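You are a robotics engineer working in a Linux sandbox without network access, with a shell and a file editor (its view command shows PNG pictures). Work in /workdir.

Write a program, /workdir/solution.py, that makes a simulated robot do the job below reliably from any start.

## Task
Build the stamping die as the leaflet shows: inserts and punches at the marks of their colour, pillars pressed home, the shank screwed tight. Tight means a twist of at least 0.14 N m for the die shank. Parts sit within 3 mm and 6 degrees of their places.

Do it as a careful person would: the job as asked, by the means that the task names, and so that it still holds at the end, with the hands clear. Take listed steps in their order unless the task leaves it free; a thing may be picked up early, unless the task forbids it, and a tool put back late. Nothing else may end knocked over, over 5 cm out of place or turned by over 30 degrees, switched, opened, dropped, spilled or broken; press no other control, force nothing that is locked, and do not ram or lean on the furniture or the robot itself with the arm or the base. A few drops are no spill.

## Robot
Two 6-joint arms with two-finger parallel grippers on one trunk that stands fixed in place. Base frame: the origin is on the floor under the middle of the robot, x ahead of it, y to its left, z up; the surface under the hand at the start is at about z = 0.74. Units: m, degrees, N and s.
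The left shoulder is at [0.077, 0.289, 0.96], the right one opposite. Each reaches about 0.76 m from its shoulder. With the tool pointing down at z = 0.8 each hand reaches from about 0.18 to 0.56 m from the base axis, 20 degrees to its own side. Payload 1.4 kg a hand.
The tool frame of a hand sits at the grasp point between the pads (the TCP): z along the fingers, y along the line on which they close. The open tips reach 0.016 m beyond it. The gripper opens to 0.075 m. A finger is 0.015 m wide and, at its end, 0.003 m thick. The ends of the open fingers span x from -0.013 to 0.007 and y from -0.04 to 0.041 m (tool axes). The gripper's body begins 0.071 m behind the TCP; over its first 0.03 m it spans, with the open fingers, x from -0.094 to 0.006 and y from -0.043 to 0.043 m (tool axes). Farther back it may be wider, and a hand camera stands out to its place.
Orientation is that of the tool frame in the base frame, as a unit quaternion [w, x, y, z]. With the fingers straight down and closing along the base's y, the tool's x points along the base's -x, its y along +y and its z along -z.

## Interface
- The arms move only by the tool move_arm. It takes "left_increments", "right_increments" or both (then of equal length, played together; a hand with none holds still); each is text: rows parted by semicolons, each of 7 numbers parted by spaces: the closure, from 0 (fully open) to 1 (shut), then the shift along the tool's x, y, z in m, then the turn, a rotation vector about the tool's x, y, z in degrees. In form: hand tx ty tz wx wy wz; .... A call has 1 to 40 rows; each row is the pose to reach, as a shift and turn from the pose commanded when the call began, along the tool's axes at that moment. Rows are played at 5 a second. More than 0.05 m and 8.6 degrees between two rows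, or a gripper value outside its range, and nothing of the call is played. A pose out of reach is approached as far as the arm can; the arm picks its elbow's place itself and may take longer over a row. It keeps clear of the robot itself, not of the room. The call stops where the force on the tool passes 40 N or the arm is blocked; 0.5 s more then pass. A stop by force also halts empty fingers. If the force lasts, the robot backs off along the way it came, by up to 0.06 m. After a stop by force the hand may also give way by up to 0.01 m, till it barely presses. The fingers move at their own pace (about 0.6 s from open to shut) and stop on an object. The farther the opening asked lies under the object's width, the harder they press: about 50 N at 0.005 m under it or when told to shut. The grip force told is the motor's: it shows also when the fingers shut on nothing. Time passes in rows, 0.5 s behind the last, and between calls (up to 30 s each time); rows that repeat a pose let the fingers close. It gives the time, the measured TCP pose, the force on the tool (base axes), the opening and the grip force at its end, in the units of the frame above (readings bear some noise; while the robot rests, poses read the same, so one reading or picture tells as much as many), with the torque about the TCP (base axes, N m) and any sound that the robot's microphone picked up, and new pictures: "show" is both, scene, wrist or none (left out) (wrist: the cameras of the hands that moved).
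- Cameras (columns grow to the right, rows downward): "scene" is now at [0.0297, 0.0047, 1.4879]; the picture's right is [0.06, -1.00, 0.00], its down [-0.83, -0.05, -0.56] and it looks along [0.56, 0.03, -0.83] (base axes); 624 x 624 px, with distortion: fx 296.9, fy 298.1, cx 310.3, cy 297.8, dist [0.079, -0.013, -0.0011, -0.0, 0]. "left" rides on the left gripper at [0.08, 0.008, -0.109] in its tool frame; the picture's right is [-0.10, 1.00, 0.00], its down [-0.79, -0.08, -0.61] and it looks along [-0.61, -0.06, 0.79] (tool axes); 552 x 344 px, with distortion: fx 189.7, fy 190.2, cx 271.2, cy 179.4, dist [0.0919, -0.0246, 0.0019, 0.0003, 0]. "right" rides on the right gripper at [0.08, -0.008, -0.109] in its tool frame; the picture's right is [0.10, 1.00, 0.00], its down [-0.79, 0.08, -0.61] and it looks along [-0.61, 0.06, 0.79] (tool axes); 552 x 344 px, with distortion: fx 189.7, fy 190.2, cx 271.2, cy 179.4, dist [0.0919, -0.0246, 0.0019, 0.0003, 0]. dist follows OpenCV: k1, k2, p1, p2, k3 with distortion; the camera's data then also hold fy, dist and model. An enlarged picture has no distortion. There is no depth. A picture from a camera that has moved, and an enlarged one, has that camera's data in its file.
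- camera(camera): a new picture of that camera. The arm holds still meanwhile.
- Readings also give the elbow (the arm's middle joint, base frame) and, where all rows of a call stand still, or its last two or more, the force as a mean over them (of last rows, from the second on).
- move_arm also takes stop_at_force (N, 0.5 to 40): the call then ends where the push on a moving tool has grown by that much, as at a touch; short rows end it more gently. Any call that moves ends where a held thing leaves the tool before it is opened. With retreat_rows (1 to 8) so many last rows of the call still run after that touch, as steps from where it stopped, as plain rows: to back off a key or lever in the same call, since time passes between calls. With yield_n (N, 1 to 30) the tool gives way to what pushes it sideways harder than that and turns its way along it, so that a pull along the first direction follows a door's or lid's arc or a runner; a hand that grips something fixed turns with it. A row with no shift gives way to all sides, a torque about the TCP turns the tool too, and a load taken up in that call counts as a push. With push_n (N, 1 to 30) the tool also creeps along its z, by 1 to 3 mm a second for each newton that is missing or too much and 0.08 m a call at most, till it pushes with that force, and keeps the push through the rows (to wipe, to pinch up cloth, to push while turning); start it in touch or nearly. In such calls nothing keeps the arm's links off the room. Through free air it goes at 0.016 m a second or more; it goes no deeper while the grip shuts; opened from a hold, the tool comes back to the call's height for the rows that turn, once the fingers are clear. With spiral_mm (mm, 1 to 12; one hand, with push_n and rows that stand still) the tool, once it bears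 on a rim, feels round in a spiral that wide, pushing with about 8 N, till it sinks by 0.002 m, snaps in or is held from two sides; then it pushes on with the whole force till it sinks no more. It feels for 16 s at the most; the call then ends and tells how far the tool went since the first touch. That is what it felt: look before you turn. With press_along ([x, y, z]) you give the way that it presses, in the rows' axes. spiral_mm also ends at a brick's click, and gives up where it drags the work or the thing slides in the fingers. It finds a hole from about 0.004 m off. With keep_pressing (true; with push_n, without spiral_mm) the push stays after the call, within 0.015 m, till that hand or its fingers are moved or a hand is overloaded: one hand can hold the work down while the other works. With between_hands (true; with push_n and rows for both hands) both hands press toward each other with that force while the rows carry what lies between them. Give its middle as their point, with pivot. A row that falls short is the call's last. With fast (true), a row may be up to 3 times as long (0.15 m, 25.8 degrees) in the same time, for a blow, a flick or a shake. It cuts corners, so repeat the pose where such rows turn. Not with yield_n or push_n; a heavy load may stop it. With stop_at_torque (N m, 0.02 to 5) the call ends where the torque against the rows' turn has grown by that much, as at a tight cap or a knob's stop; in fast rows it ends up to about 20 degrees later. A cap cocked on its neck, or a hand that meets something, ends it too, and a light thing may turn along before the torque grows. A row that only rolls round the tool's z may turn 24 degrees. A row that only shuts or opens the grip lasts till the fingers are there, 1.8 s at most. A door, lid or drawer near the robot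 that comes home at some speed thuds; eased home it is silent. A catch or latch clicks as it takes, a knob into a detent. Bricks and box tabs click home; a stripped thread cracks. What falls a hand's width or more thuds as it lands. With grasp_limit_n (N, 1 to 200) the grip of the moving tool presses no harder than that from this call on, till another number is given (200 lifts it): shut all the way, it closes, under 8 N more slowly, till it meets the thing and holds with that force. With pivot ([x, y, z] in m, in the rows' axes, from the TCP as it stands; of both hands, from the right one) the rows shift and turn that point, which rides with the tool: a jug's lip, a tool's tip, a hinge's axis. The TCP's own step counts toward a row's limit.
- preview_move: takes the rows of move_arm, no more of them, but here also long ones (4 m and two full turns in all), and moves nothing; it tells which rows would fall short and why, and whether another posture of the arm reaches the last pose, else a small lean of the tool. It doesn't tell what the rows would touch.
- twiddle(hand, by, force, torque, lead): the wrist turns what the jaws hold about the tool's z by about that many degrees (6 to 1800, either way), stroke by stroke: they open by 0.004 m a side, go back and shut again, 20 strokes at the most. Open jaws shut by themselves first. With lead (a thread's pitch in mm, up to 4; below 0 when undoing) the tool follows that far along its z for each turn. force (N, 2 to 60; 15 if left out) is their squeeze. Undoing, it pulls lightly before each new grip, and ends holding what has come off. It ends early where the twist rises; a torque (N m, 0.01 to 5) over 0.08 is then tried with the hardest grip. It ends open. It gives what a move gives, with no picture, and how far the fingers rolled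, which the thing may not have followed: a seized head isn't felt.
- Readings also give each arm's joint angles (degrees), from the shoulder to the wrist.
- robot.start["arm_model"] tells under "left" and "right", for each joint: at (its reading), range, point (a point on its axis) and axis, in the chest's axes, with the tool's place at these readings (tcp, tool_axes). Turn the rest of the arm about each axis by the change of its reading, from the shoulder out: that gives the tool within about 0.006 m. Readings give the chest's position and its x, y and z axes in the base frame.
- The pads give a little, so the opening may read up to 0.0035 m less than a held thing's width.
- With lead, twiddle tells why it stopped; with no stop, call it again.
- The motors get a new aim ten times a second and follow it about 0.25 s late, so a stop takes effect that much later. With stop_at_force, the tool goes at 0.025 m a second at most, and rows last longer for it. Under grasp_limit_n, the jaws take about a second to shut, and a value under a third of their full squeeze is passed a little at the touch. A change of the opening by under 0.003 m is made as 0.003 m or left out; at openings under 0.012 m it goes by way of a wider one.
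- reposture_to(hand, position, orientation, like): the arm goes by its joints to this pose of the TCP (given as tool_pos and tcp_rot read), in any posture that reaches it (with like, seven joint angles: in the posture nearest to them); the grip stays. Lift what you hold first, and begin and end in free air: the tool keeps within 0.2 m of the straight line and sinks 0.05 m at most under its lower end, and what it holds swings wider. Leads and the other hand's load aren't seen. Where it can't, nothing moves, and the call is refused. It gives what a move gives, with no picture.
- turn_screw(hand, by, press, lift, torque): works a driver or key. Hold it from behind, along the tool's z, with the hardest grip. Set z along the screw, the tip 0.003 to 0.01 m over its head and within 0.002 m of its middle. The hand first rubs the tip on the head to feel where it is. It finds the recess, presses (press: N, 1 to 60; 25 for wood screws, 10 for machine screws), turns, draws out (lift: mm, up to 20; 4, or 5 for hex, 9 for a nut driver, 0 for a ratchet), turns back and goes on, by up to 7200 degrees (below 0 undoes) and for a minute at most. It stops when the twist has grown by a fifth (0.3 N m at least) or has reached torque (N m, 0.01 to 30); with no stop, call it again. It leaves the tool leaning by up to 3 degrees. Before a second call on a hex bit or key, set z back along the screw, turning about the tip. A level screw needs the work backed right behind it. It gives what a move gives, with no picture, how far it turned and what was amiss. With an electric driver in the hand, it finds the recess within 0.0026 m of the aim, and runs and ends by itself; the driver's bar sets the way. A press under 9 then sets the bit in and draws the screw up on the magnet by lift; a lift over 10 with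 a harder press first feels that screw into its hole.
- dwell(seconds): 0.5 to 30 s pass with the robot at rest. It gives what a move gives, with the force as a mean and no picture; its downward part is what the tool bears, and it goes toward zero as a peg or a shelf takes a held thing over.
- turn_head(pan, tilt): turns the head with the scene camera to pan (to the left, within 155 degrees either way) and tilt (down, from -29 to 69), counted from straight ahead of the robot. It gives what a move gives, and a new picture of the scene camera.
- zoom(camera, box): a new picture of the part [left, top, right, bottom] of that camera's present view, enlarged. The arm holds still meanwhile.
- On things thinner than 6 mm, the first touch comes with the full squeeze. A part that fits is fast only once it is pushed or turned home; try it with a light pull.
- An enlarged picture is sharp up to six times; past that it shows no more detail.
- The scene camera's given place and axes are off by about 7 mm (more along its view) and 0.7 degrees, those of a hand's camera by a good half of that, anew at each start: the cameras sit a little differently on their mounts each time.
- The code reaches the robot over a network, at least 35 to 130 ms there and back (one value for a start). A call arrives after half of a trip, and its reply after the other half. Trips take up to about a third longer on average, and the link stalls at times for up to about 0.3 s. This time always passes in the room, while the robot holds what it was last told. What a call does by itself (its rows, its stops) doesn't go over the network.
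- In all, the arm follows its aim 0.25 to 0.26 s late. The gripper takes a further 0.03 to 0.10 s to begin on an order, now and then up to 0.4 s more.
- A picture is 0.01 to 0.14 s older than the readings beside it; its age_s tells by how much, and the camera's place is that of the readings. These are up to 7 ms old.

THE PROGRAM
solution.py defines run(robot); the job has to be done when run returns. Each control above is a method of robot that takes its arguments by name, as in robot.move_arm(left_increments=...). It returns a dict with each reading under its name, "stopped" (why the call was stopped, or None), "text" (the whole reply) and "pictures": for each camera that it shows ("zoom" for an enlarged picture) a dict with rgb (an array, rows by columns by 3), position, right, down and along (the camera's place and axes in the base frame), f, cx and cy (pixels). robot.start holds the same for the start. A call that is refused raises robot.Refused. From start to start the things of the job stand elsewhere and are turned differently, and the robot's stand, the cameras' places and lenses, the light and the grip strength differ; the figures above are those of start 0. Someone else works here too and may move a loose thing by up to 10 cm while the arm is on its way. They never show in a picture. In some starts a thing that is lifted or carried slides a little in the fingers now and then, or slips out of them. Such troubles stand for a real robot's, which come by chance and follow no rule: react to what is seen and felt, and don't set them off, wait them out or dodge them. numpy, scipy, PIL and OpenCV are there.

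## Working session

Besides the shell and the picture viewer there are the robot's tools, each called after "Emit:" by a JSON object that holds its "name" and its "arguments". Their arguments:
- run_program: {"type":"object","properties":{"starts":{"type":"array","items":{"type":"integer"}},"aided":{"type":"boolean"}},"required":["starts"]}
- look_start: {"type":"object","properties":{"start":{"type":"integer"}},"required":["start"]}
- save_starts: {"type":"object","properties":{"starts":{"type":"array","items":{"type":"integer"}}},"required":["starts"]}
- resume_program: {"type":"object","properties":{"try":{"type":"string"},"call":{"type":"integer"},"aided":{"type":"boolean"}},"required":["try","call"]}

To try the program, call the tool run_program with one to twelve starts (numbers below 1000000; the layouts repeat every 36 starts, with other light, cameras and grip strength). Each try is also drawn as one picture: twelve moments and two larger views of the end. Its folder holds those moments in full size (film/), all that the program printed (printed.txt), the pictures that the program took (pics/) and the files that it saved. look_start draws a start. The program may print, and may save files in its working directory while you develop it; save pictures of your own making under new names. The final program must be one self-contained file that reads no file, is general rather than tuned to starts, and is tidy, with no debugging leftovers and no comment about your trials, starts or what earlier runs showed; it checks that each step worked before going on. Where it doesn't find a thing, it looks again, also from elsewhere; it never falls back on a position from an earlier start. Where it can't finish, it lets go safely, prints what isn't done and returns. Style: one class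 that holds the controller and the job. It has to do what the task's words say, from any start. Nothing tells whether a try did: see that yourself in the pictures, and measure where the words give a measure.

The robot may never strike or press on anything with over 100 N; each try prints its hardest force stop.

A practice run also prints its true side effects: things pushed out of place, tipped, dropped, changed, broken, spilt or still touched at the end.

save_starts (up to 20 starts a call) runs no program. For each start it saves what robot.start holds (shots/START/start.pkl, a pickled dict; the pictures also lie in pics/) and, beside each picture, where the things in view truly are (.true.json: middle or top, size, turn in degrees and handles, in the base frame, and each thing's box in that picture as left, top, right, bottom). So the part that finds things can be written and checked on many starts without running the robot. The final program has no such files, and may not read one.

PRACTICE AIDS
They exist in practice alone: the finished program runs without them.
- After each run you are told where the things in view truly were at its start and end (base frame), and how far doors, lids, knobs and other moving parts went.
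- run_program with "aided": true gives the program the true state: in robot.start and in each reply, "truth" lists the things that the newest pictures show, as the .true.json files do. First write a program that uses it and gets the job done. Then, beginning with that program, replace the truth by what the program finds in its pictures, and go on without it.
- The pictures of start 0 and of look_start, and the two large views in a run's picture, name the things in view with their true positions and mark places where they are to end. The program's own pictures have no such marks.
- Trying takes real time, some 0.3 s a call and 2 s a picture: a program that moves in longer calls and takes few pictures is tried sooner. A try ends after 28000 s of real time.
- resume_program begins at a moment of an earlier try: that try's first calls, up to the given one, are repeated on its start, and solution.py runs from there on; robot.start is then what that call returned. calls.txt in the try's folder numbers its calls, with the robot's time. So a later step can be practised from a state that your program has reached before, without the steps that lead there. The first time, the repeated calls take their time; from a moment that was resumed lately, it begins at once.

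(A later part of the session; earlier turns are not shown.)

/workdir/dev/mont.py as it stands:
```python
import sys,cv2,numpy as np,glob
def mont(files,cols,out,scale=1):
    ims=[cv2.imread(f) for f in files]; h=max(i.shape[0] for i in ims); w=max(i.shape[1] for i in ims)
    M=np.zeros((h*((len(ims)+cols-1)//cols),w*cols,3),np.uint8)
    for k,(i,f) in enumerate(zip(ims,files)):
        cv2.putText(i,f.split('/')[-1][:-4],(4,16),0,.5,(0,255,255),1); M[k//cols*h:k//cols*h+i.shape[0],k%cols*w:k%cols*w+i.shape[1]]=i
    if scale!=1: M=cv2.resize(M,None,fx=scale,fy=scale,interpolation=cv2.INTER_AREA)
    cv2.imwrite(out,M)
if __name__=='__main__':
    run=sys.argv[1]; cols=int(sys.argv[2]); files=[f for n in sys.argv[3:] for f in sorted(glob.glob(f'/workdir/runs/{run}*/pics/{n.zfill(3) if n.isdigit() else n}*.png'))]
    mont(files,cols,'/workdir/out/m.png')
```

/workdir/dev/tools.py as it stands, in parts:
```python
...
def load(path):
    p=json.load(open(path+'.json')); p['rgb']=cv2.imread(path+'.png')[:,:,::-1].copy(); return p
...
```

View /workdir/out/m1.png

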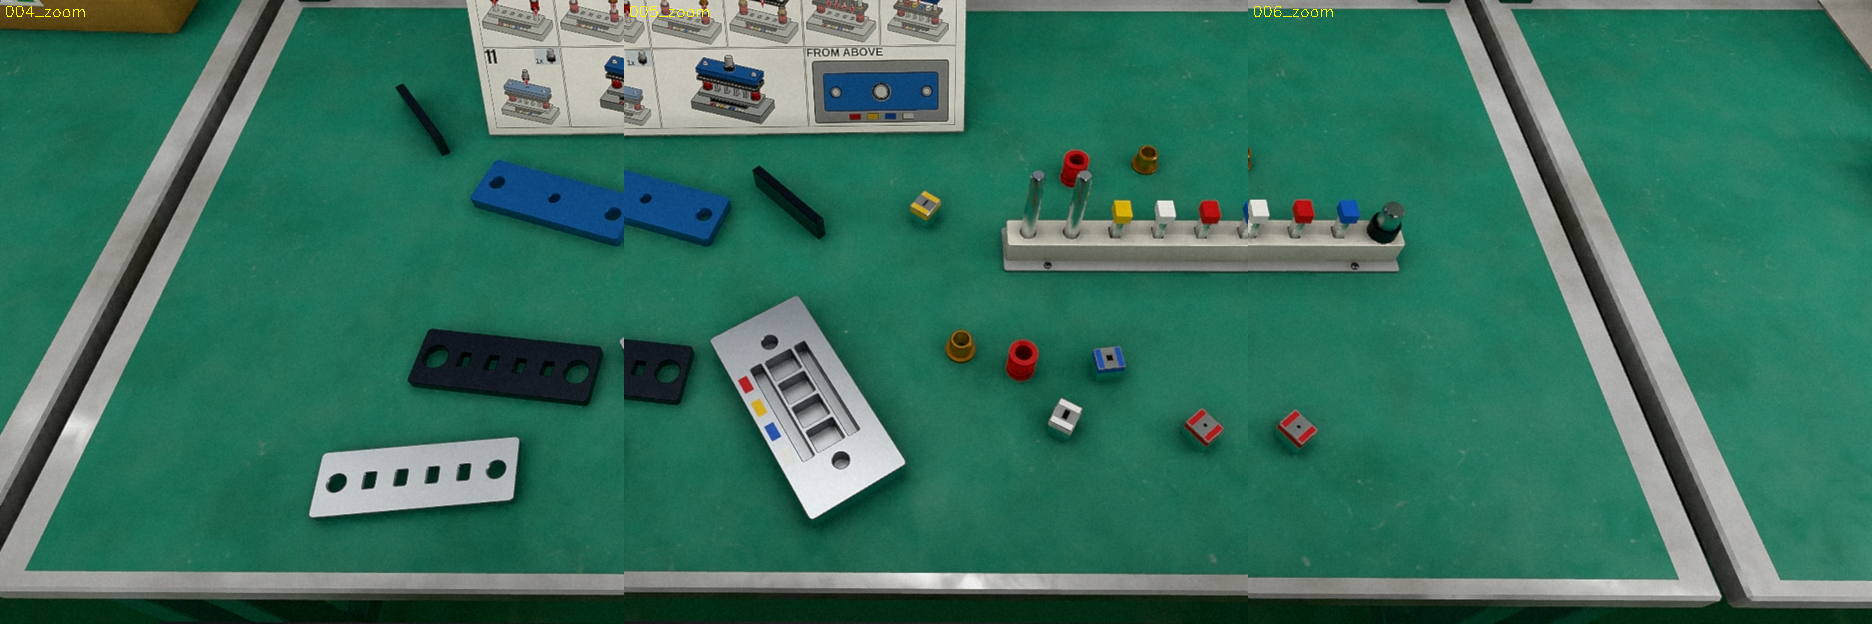

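View /workdir/out/m2.png

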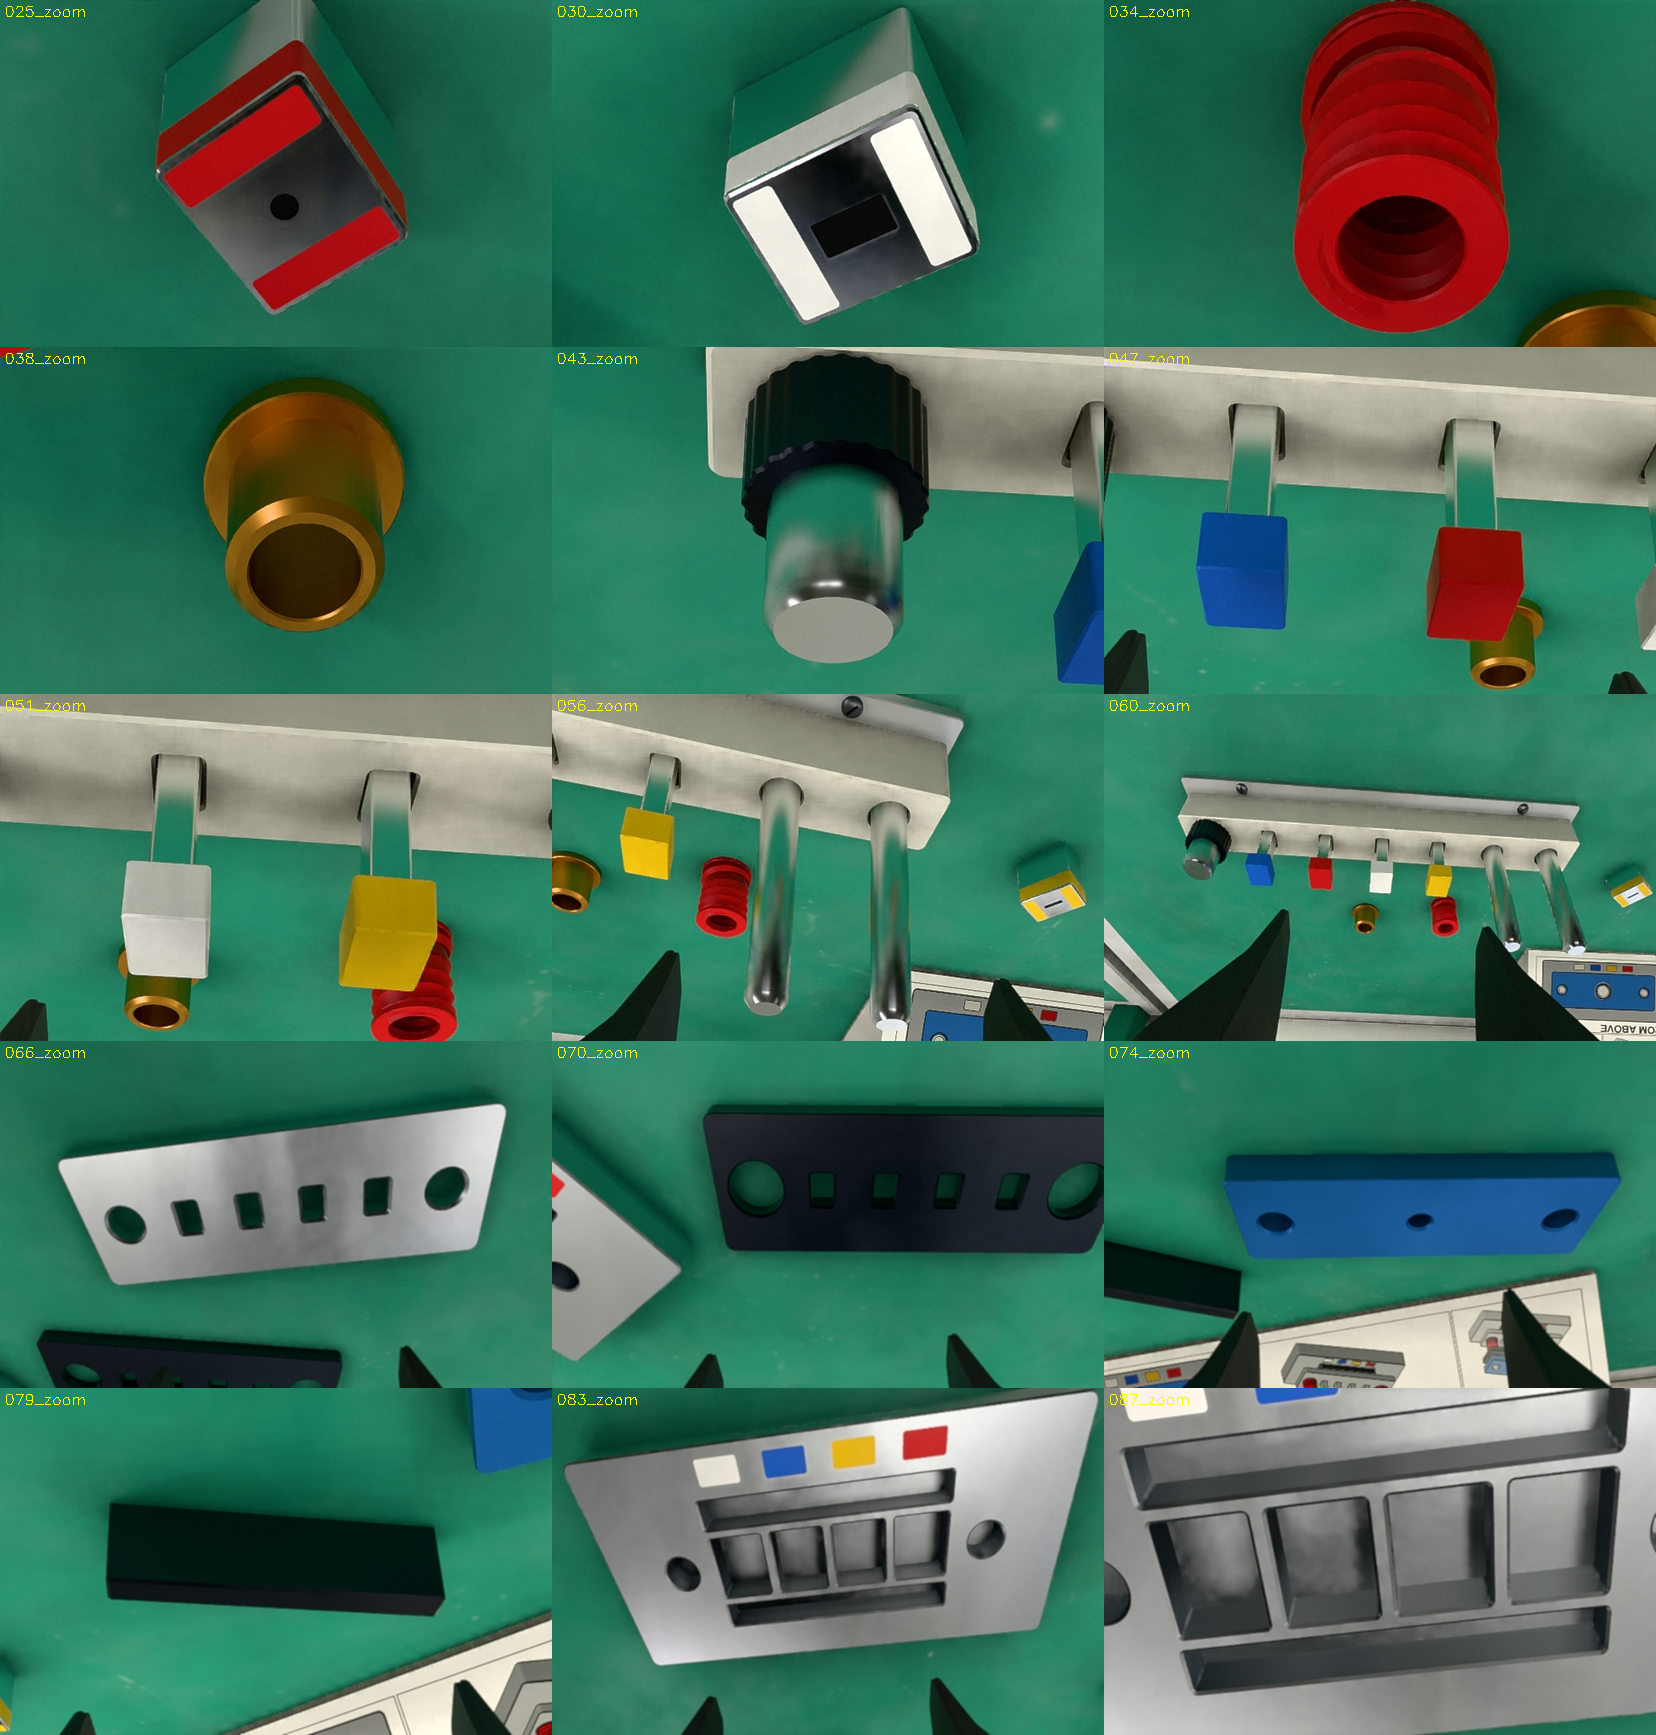

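```bash
cd /workdir; ls runs/002_start1/pics runs/003_start0/pics runs/004_start0/pics | grep png | tr '\n' ' '; ls out; cat lay.py | head -30
```

```text
000_left.png 000_right.png 000_scene.png 000_left.png 000_right.png 000_scene.png 002_scene.png 003_zoom.png 004_zoom.png 005_zoom.png 006_zoom.png 007_zoom.png 008_zoom.png 009_zoom.png 010_zoom.png 011_zoom.png 012_zoom.png 013_zoom.png 000_left.png 000_right.png 000_scene.png 002_left.png 003_zoom.png 059_left.png 060_zoom.png 061_left.png 062_zoom.png 063_left.png 064_zoom.png 065_left.png 066_zoom.png 069_scene.png 070_zoom.png 005_start0.pkl
005_start3.pkl
T010.npy
cal0.npy
m.png
m1.png
m2.png
r.png
r2.png
import json,glob,pickle,numpy as np
for s in range(18):
    T={}
    L=[]
    for c in ('scene','left','right'):
        for t in json.load(open(f'shots/{s}/pics/000_{c}.true.json'))['things']:
            k=(t['name'],tuple(t['centre']))
            T[k]=t
    d=pickle.load(open(f'shots/{s}/start.pkl','rb'))
    print(s, d['chest position'], d['head pan, tilt'], '; '.join(f"{t['name'][:9]} {t['centre'][0]:.2f},{t['centre'][1]:.2f}"+(f",{t['centre'][2]:.3f},{t['yaw']:.0f}" if t['name'] in('die shoe','pilot punch') else (f",{t['yaw']:.0f}" if 'strip' in t['name'] else '')) for t in sorted(T.values(),key=lambda t:t['name'])))
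names={}
for f in glob.glob('shots/*/pics/*.true.json'):
    for t in json.load(open(f))['things']:
        names.setdefault(t['name'],set()).add(tuple(t['size']))
print(names)
```

```bash
cd /workdir; python3 dev/mont.py 003_start0 3 003 004 005 006 007 008; cp out/m.png out/m1.png; python3 dev/mont.py 006_start0 3 005 007 009 010 012 013; cp out/m.png out/m2.png; python3 lay.py | cut -c1-520
```

```text
0 [0.0, -0.0001, 0.96] [3.5, 55.8] bronze bu 0.43,-0.05; bronze bu 0.65,-0.25; die shoe 0.37,0.09,0.752,-148; die sprin 0.63,-0.17; die sprin 0.41,-0.10; form inse 0.41,-0.18; form punc 0.54,-0.32; parting i 0.35,-0.14; parting p 0.54,-0.24; pilot ins 0.34,-0.25; pilot pun 0.54,-0.28,0.778,-90; slot inse 0.58,-0.01; slot punc 0.54,-0.20; strip gui 0.70,0.44,39; strip gui 0.59,0.13,46; stripper  0.30,0.34,-85
1 [-0.0001, -0.0001, 0.9601] [19.2, 68.8] bronze bu 0.42,-0.21; bronze bu 0.31,-0.10; die shoe 0.32,0.27,0.752,-132; die sprin 0.41,-0.08; die sprin 0.56,-0.05; form inse 0.56,-0.13; form punc 0.49,-0.17; parting i 0.41,0.04; parting p 0.49,-0.09; pilot ins 0.28,0.01; pilot pun 0.49,-0.13,0.778,-90; slot inse 0.30,0.08; slot punc 0.49,-0.05; strip gui 0.66,0.49,152; strip gui 0.48,0.23,100; stripper  0.25,0.51,-75
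2 [-0.0001, 0.0002, 0.9601] [-5.3, 66.4] bronze bu 0.53,-0.49; bronze bu 0.36,-0.23; die shoe 0.39,-0.09,0.752,-152; die sprin 0.21,-0.10; die sprin 0.19,-0.38; form inse 0.29,-0.29; form punc 0.44,-0.42; parting i 0.24,-0.31; parting p 0.44,-0.34; pilot ins 0.29,-0.34; pilot pun 0.44,-0.38,0.778,-90; slot inse 0.17,-0.19; slot punc 0.44,-0.30; strip gui 0.37,0.33,21; strip gui 0.52,0.38,35; stripper  0.21,0.16,72
3 [0.0001, -0.0001, 0.96] [4.1, 63.0] bronze bu 0.62,-0.34; bronze bu 0.24,-0.37; die shoe 0.45,-0.01,0.752,-83; die sprin 0.63,-0.23; die sprin 0.28,-0.05; form inse 0.29,-0.31; form punc 0.49,-0.37; parting i 0.42,-0.22; parting p 0.49,-0.29; pilot ins 0.27,-0.19; pilot pun 0.49,-0.33,0.778,-90; slot inse 0.39,-0.16; slot punc 0.49,-0.25; strip gui 0.45,0.17,155; strip gui 0.58,0.36,50; stripper  0.30,0.11,-64
4 [-0.0001, -0.0001, 0.96] [1.6, 63.5] bronze bu 0.41,-0.41; bronze bu 0.23,-0.11; die shoe 0.37,0.08,0.752,172; die sprin 0.39,-0.23; die sprin 0.43,-0.05; form inse 0.43,-0.14; form punc 0.49,-0.27; parting i 0.29,-0.14; parting p 0.49,-0.19; pilot ins 0.27,-0.26; pilot pun 0.49,-0.23,0.778,-90; slot inse 0.27,-0.01; slot punc 0.49,-0.15; strip gui 0.36,0.43,163; strip gui 0.57,0.17,115; stripper  0.23,0.28,-99
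5 [0.0001, 0.0001, 0.9601] [-0.5, 62.8] bronze bu 0.46,-0.07; bronze bu 0.26,-0.39; die shoe 0.28,0.07,0.752,92; die sprin 0.39,-0.10; die sprin 0.53,-0.48; form inse 0.57,-0.33; form punc 0.49,-0.37; parting i 0.35,-0.24; parting p 0.49,-0.29; pilot ins 0.30,-0.27; pilot pun 0.49,-0.33,0.778,-90; slot inse 0.30,-0.08; slot punc 0.49,-0.25; strip gui 0.53,0.33,-126; strip gui 0.54,0.48,20; stripper  0.29,0.32,96
6 [-0.0001, 0.0, 0.96] [14.0, 62.3] bronze bu 0.34,-0.06; bronze bu 0.45,-0.35; die shoe 0.32,0.21,0.752,124; die sprin 0.23,0.07; die sprin 0.30,-0.28; form inse 0.37,-0.11; form punc 0.49,-0.22; parting i 0.40,-0.01; parting p 0.49,-0.14; pilot ins 0.30,-0.17; pilot pun 0.49,-0.18,0.778,-90; slot inse 0.47,0.12; slot punc 0.49,-0.10; strip gui 0.66,0.50,-124; strip gui 0.53,0.14,-78; stripper  0.25,0.49,-86
7 [-0.0, -0.0, 0.9602] [16.8, 60.2] bronze bu 0.47,0.24; bronze bu 0.25,-0.07; die shoe 0.32,0.21,0.752,-49; die sprin 0.33,-0.08; die sprin 0.26,0.04; form inse 0.43,-0.20; form punc 0.49,-0.17; parting i 0.35,0.01; parting p 0.49,-0.09; pilot ins 0.33,-0.14; pilot pun 0.49,-0.13,0.778,-90; slot inse 0.43,0.02; slot punc 0.49,-0.05; strip gui 0.50,0.56,-124; strip gui 0.52,0.26,86; stripper  0.31,0.49,-82
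8 [0.0, -0.0001, 0.9601] [16.8, 66.0] bronze bu 0.26,-0.14; bronze bu 0.58,-0.15; die shoe 0.31,0.15,0.752,173; die sprin 0.40,0.26; die sprin 0.25,-0.20; form inse 0.40,-0.03; form punc 0.49,-0.17; parting i 0.22,-0.02; parting p 0.49,-0.09; pilot ins 0.36,-0.11; pilot pun 0.49,-0.13,0.778,-90; slot inse 0.37,0.05; slot punc 0.49,-0.05; strip gui 0.55,0.46,-128; strip gui 0.46,0.63,159; stripper  0.27,0.58,-97
9 [0.0002, 0.0, 0.9601] [13.6, 64.6] bronze bu 0.66,-0.16; bronze bu 0.39,-0.08; die shoe 0.47,0.09,0.752,-25; die sprin 0.56,-0.07; die sprin 0.28,-0.11; form inse 0.23,-0.15; form punc 0.49,-0.27; parting i 0.40,-0.19; parting p 0.49,-0.19; pilot ins 0.41,-0.24; pilot pun 0.49,-0.23,0.778,-90; slot inse 0.32,0.03; slot punc 0.49,-0.15; strip gui 0.53,0.25,155; strip gui 0.22,0.19,121; stripper  0.23,0.36,-83
10 [0.0001, -0.0, 0.9601] [19.7, 60.3] bronze bu 0.33,0.03; bronze bu 0.57,0.07; die shoe 0.33,0.19,0.752,90; die sprin 0.56,0.14; die sprin 0.60,0.02; form inse 0.38,-0.12; form punc 0.49,-0.17; parting i 0.40,-0.00; parting p 0.49,-0.09; pilot ins 0.32,-0.07; pilot pun 0.49,-0.13,0.778,-90; slot inse 0.42,0.12; slot punc 0.49,-0.05; strip gui 0.58,0.37,-100; strip gui 0.52,0.27,-40; stripper  0.33,0.49,96
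11 [-0.0002, -0.0001, 0.96] [9.0, 58.2] bronze bu 0.63,-0.39; bronze bu 0.29,0.04; die shoe 0.51,0.19,0.752,-76; die sprin 0.38,0.11; die sprin 0.27,-0.16; form inse 0.41,-0.27; form punc 0.49,-0.27; parting i 0.40,-0.18; parting p 0.49,-0.19; pilot ins 0.22,-0.16; pilot pun 0.49,-0.23,0.778,-90; slot inse 0.40,-0.04; slot punc 0.49,-0.15; strip gui 0.52,0.52,11; strip gui 0.53,0.33,-10; stripper  0.22,0.37,-95
12 [-0.0, -0.0001, 0.9601] [12.0, 63.2] bronze bu 0.29,-0.05; bronze bu 0.36,-0.28; die shoe 0.41,0.11,0.752,-89; die sprin 0.26,0.12; die sprin 0.33,0.07; form inse 0.41,-0.28; form punc 0.49,-0.27; parting i 0.33,-0.13; parting p 0.49,-0.19; pilot ins 0.24,-0.12; pilot pun 0.49,-0.23,0.778,-90; slot inse 0.26,0.02; slot punc 0.49,-0.15; strip gui 0.26,0.23,-129; strip gui 0.55,0.32,-126; stripper  0.23,0.39,-104
13 [0.0001, -0.0, 0.96] [11.0, 63.2] bronze bu 0.55,-0.33; bronze bu 0.41,0.07; die shoe 0.25,0.14,0.752,79; die sprin 0.49,0.17; die sprin 0.27,-0.20; form inse 0.38,-0.23; form punc 0.49,-0.22; parting i 0.31,0.01; parting p 0.49,-0.14; pilot ins 0.28,-0.13; pilot pun 0.49,-0.18,0.778,-90; slot inse 0.34,-0.08; slot punc 0.49,-0.10; strip gui 0.35,0.53,-169; strip gui 0.55,0.55,-7; stripper  0.46,0.29,-16
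14 [0.0002, 0.0001, 0.96] [4.7, 65.8] bronze bu 0.23,0.13; bronze bu 0.34,-0.09; die shoe 0.39,0.11,0.752,-85; die sprin 0.34,-0.35; die sprin 0.23,-0.37; form inse 0.25,-0.25; form punc 0.49,-0.27; parting i 0.27,-0.11; parting p 0.49,-0.19; pilot ins 0.40,-0.21; pilot pun 0.49,-0.23,0.778,-90; slot inse 0.28,0.00; slot punc 0.49,-0.15; strip gui 0.51,0.39,-106; strip gui 0.67,0.43,151; stripper  0.26,0.42,-100
15 [0.0, -0.0, 0.9601] [7.1, 60.6] bronze bu 0.40,-0.11; bronze bu 0.65,-0.25; die shoe 0.49,0.17,0.752,173; die sprin 0.57,-0.05; die sprin 0.34,-0.21; form inse 0.44,-0.20; form punc 0.54,-0.32; parting i 0.46,-0.10; parting p 0.54,-0.24; pilot ins 0.33,-0.11; pilot pun 0.54,-0.28,0.778,-90; slot inse 0.47,-0.05; slot punc 0.54,-0.20; strip gui 0.63,0.48,-167; strip gui 0.40,0.06,-158; stripper  0.31,0.37,-68
16 [-0.0001, 0.0, 0.9601] [7.1, 57.0] bronze bu 0.60,-0.46; bronze bu 0.69,-0.32; die shoe 0.40,0.07,0.752,127; die sprin 0.34,-0.24; die sprin 0.27,-0.19; form inse 0.47,-0.31; form punc 0.54,-0.32; parting i 0.37,-0.18; parting p 0.54,-0.24; pilot ins 0.47,-0.22; pilot pun 0.54,-0.28,0.778,-90; slot inse 0.56,-0.04; slot punc 0.54,-0.20; strip gui 0.28,0.22,165; strip gui 0.60,0.37,-69; stripper  0.41,0.42,94
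17 [-0.0, -0.0001, 0.9599] [10.2, 62.1] bronze bu 0.72,-0.07; bronze bu 0.71,0.05; die shoe 0.52,0.15,0.752,15; die sprin 0.36,-0.25; die sprin 0.28,-0.12; form inse 0.45,-0.18; form punc 0.54,-0.17; parting i 0.39,0.02; parting p 0.54,-0.09; pilot ins 0.40,-0.07; pilot pun 0.54,-0.13,0.778,-90; slot inse 0.31,0.02; slot punc 0.54,-0.05; strip gui 0.49,0.31,-129; strip gui 0.38,0.15,83; stripper  0.38,0.40,-112
{'die shoe': {(0.196, 0.092, 0.024)}, 'strip guide': {(0.1, 0.01, 0.028)}, 'die spring': {(0.026, 0.026, 0.032)}, 'bronze bush': {(0.028, 0.028, 0.022)}, 'pilot insert': {(0.021, 0.025, 0.025)}, 'pilot punch': {(0.015, 0.019, 0.067)}, 'slot insert': {(0.021, 0.025, 0.025)}, 'slot punch': {(0.015, 0.019, 0.067)}, 'form insert': {(0.021, 0.025, 0.025)}, 'form punch': {(0.015, 0.019, 0.067)}, 'parting insert': {(0.021, 0.025, 0.025)}, 'parting punch': {(0.015, 0.019, 0.067)}, 'stripper plate': {(0.166, 0.056, 0.01)}}
```

View /workdir/out/m1.png

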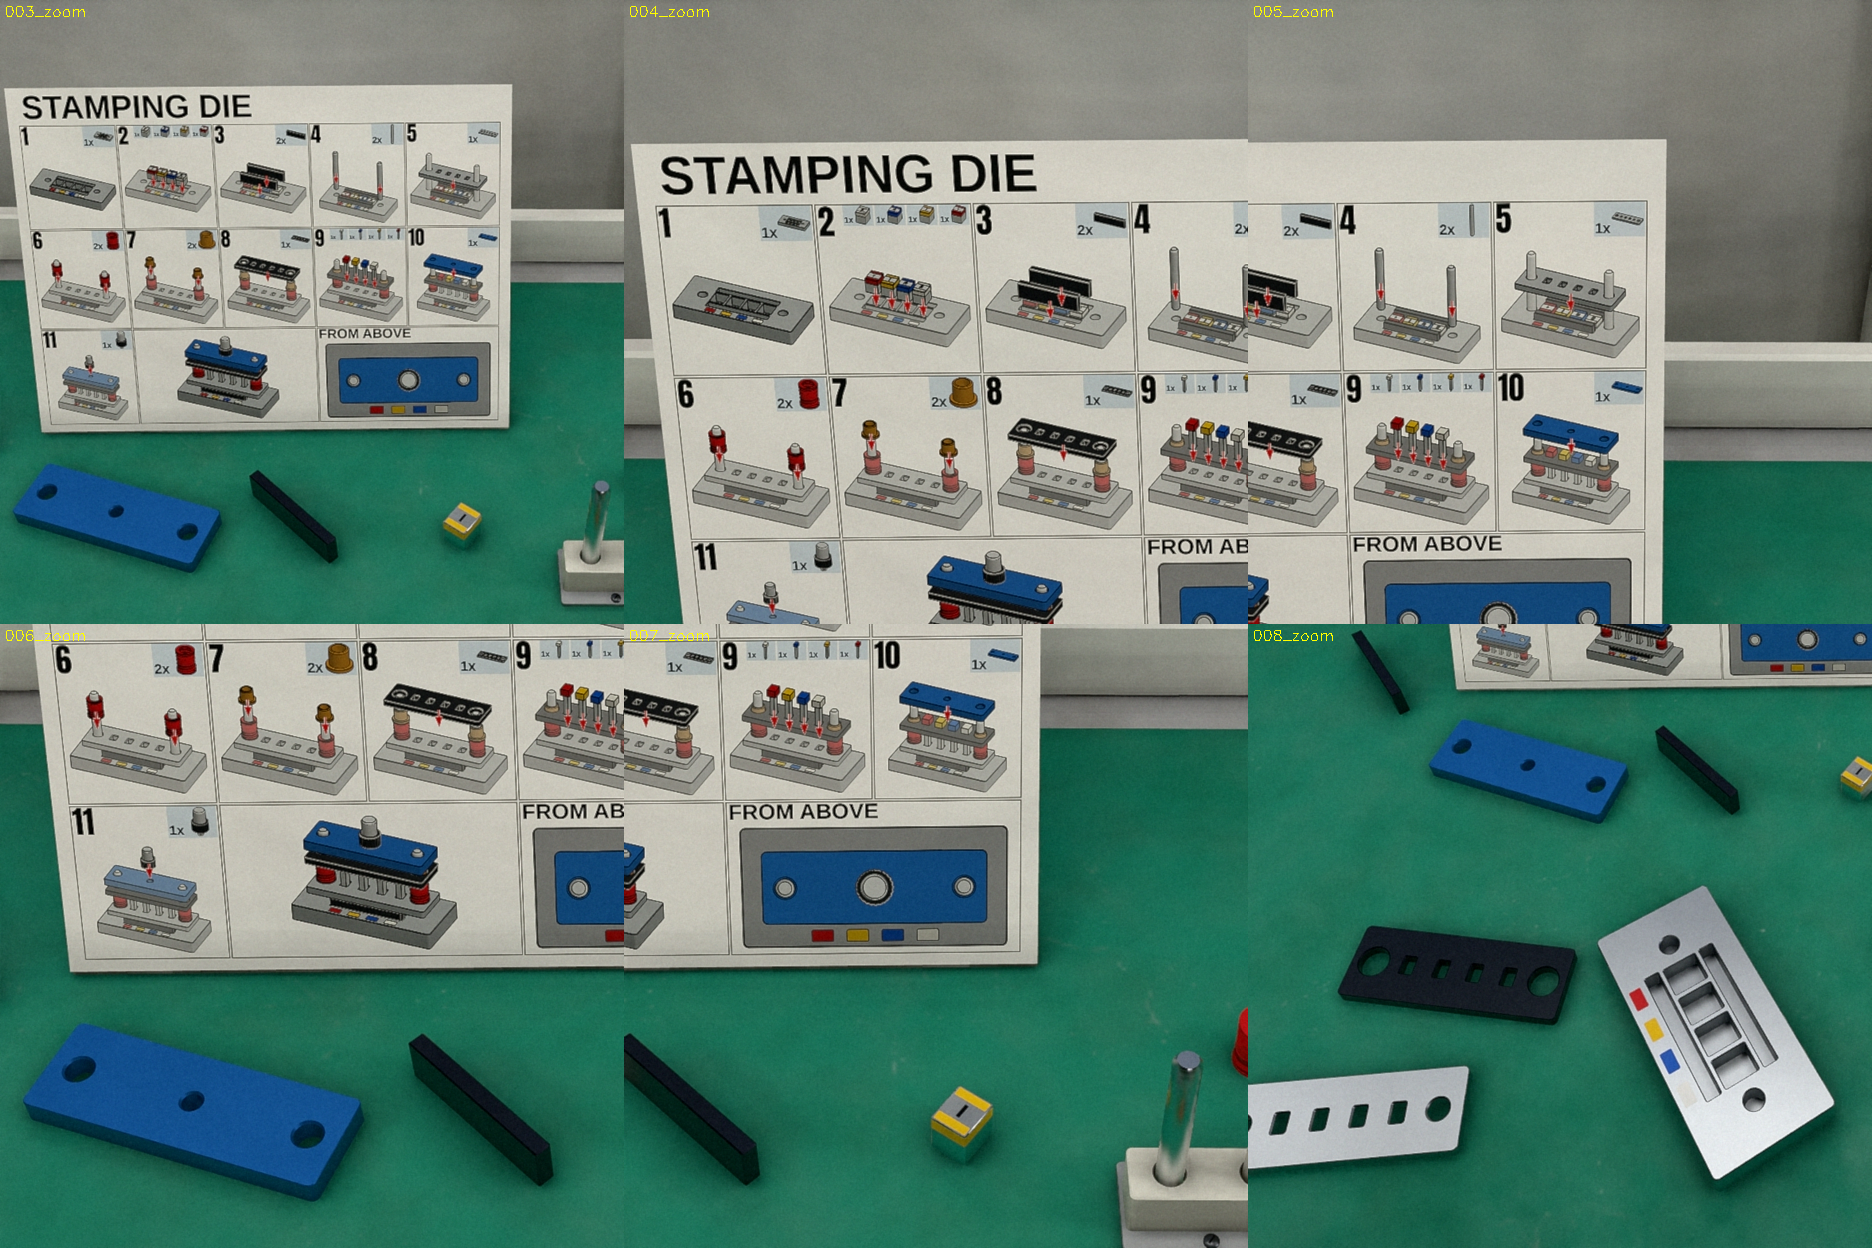

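View /workdir/out/m2.png

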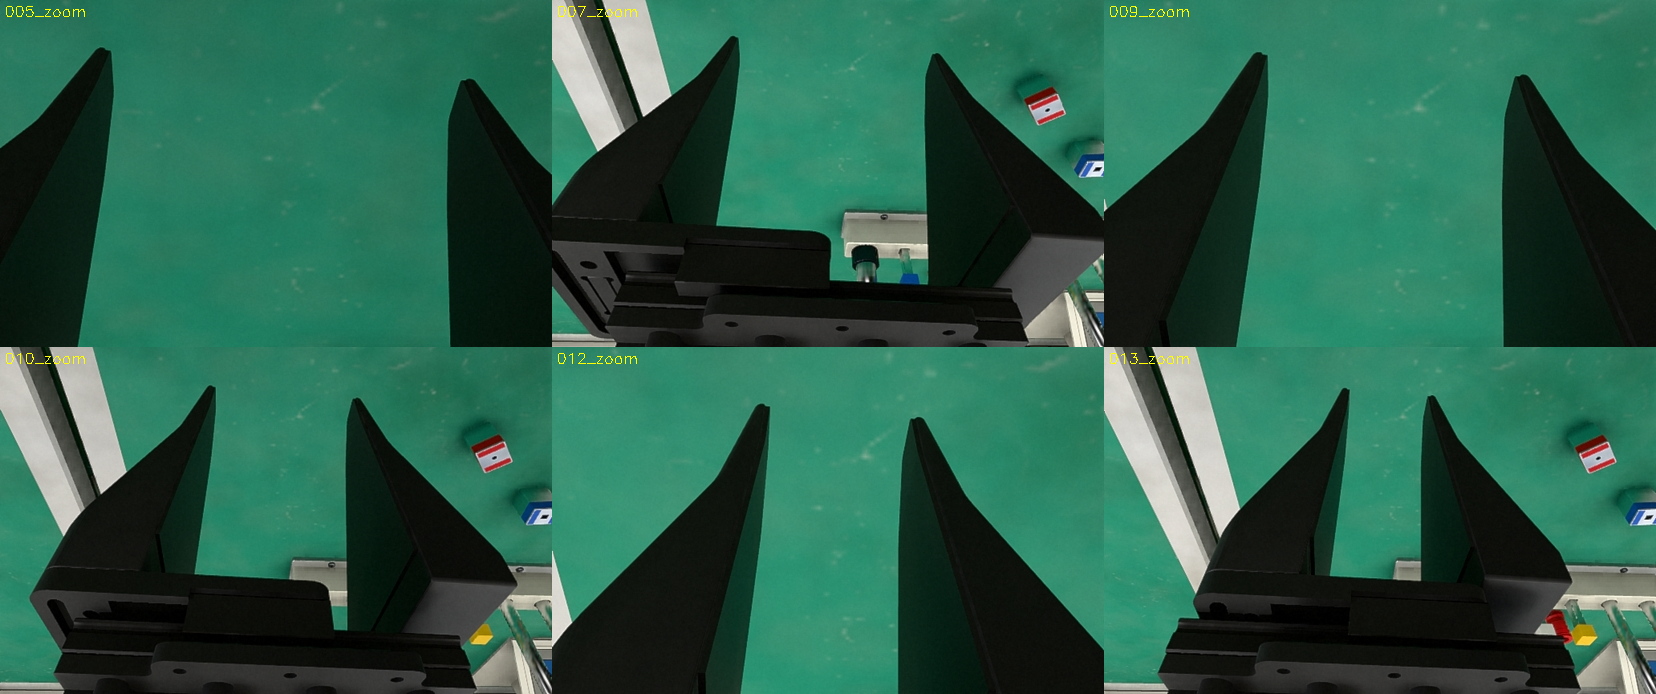

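```bash
cd /workdir; python3 - <<'E'
import sys; sys.path.insert(0,'dev')
from mont import mont
mont([f'runs/008_start{s}/pics/005_zoom.png' for s in range(1,9)],4,'out/m1.png',.75)
import json
print(json.load(open('runs/008_start1/pics/005_zoom.json'))); print(json.load(open('runs/008_start1/pics/003_scene.json')))
print(json.load(open('runs/008_start1/pics/007_zoom.json'))); print(json.load(open('runs/008_start1/pics/000_left.json')))
import pickle
L=pickle.load(open('runs/008_start1/log.pkl','rb'))
for l in L[3:8]: print(l['tag'],list(l.keys()))
print(L[0]['pictures']['left'])
E
ls runs/008_start1; head -20 runs/008_start1/calls.txt | cut -c1-200
```

```text
{'position': [0.0309, 0.0001, 1.489], 'right': [0.0014, -1.0, 0.0], 'down': [-0.8188, -0.0012, -0.5741], 'along': [0.5741, 0.0008, -0.8188], 'f': 672.6, 'cx': 284.0, 'cy': 247.7, 'age_s': 0.112}
{'position': [0.0308, 0.0001, 1.489], 'right': [0.0015, -1.0, 0.0], 'down': [-0.8188, -0.0012, -0.574], 'along': [0.574, 0.0009, -0.8188], 'f': 222.5, 'cx': 310.3, 'cy': 297.8, 'fy': 223.4, 'dist': [0.079, -0.013, -0.0011, -0.0, 0], 'model': 'radial', 'age_s': 0.115}
{'position': [0.0717, 0.5603, 1.1092], 'right': [0.096, 0.9953, 0.0089], 'down': [0.79, -0.0817, 0.6076], 'along': [0.6055, -0.0512, -0.7942], 'f': 736.3, 'cx': 273.0, 'cy': 151.9, 'age_s': 0.117}
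{'position': [0.2505, 0.2246, 1.0708], 'right': [0.0973, 0.9953, -0.0024], 'down': [0.7868, -0.0755, 0.6127], 'along': [0.6096, -0.0615, -0.7904], 'f': 189.7, 'cx': 271.2, 'cy': 179.4, 'fy': 190.2, 'dist': [0.0919, -0.0246, 0.0019, 0.0003, 0], 'model': 'radial', 'age_s': 0.09}
head ['stopped', 'time_s', 'left_tool_pos', 'left_tcp_rot', 'left_contact_force', 'left_torque', 'left_opening', 'left_gripper_force', 'left_joint angles', 'left_elbow', 'right_tool_pos', 'right_tcp_rot', 'right_contact_force', 'right_torque', 'right_opening', 'right_gripper_force', 'right_joint angles', 'right_elbow', 'chest position', 'chest axes', 'head pan, tilt', 'tag', 'n', 'pictures']
zoom ['stopped', '3.06 times; it has an f, cx and cy of its own', 'tag', 'n', 'pictures']
zoom ['stopped', '3.02 times; it has an f, cx and cy of its own', 'tag', 'n', 'pictures']
zoom ['stopped', '3.07 times; it has an f, cx and cy of its own', 'tag', 'n', 'pictures']
zoom ['stopped', '3.88 times; it has an f, cx and cy of its own', 'tag', 'n', 'pictures']
{'position': array([0.2505, 0.2246, 1.0708]), 'right': array([ 0.0973,  0.9953, -0.0024]), 'down': array([ 0.7868, -0.0755,  0.6127]), 'along': array([ 0.6096, -0.0615, -0.7904]), 'f': 189.7, 'cx': 271.2, 'cy': 179.4, 'fy': 190.2, 'dist': array([ 0.0919, -0.0246,  0.0019,  0.0003,  0.    ]), 'model': 'radial', 'age_s': 0.09}
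calls.txt
film
film.png
log.pkl
pics
printed.txt
solution.py
1 1.7 s reposture_to
2 2.9 s reposture_to
3 4.3 s turn_head
4 4.4 s zoom
5 4.5 s zoom
6 4.6 s zoom
7 4.7 s zoom
8 4.8 s zoom
9 6.9 s reposture_to
10 7.9 s move_arm
11 8.9 s move_arm
12 10.1 s move_arm
13 11.1 s move_arm
14 12.1 s move_arm
15 13.1 s move_arm
16 14.1 s move_arm
17 15.1 s move_arm
18 16.1 s move_arm
19 17.1 s move_arm
20 18.1 s move_arm
```

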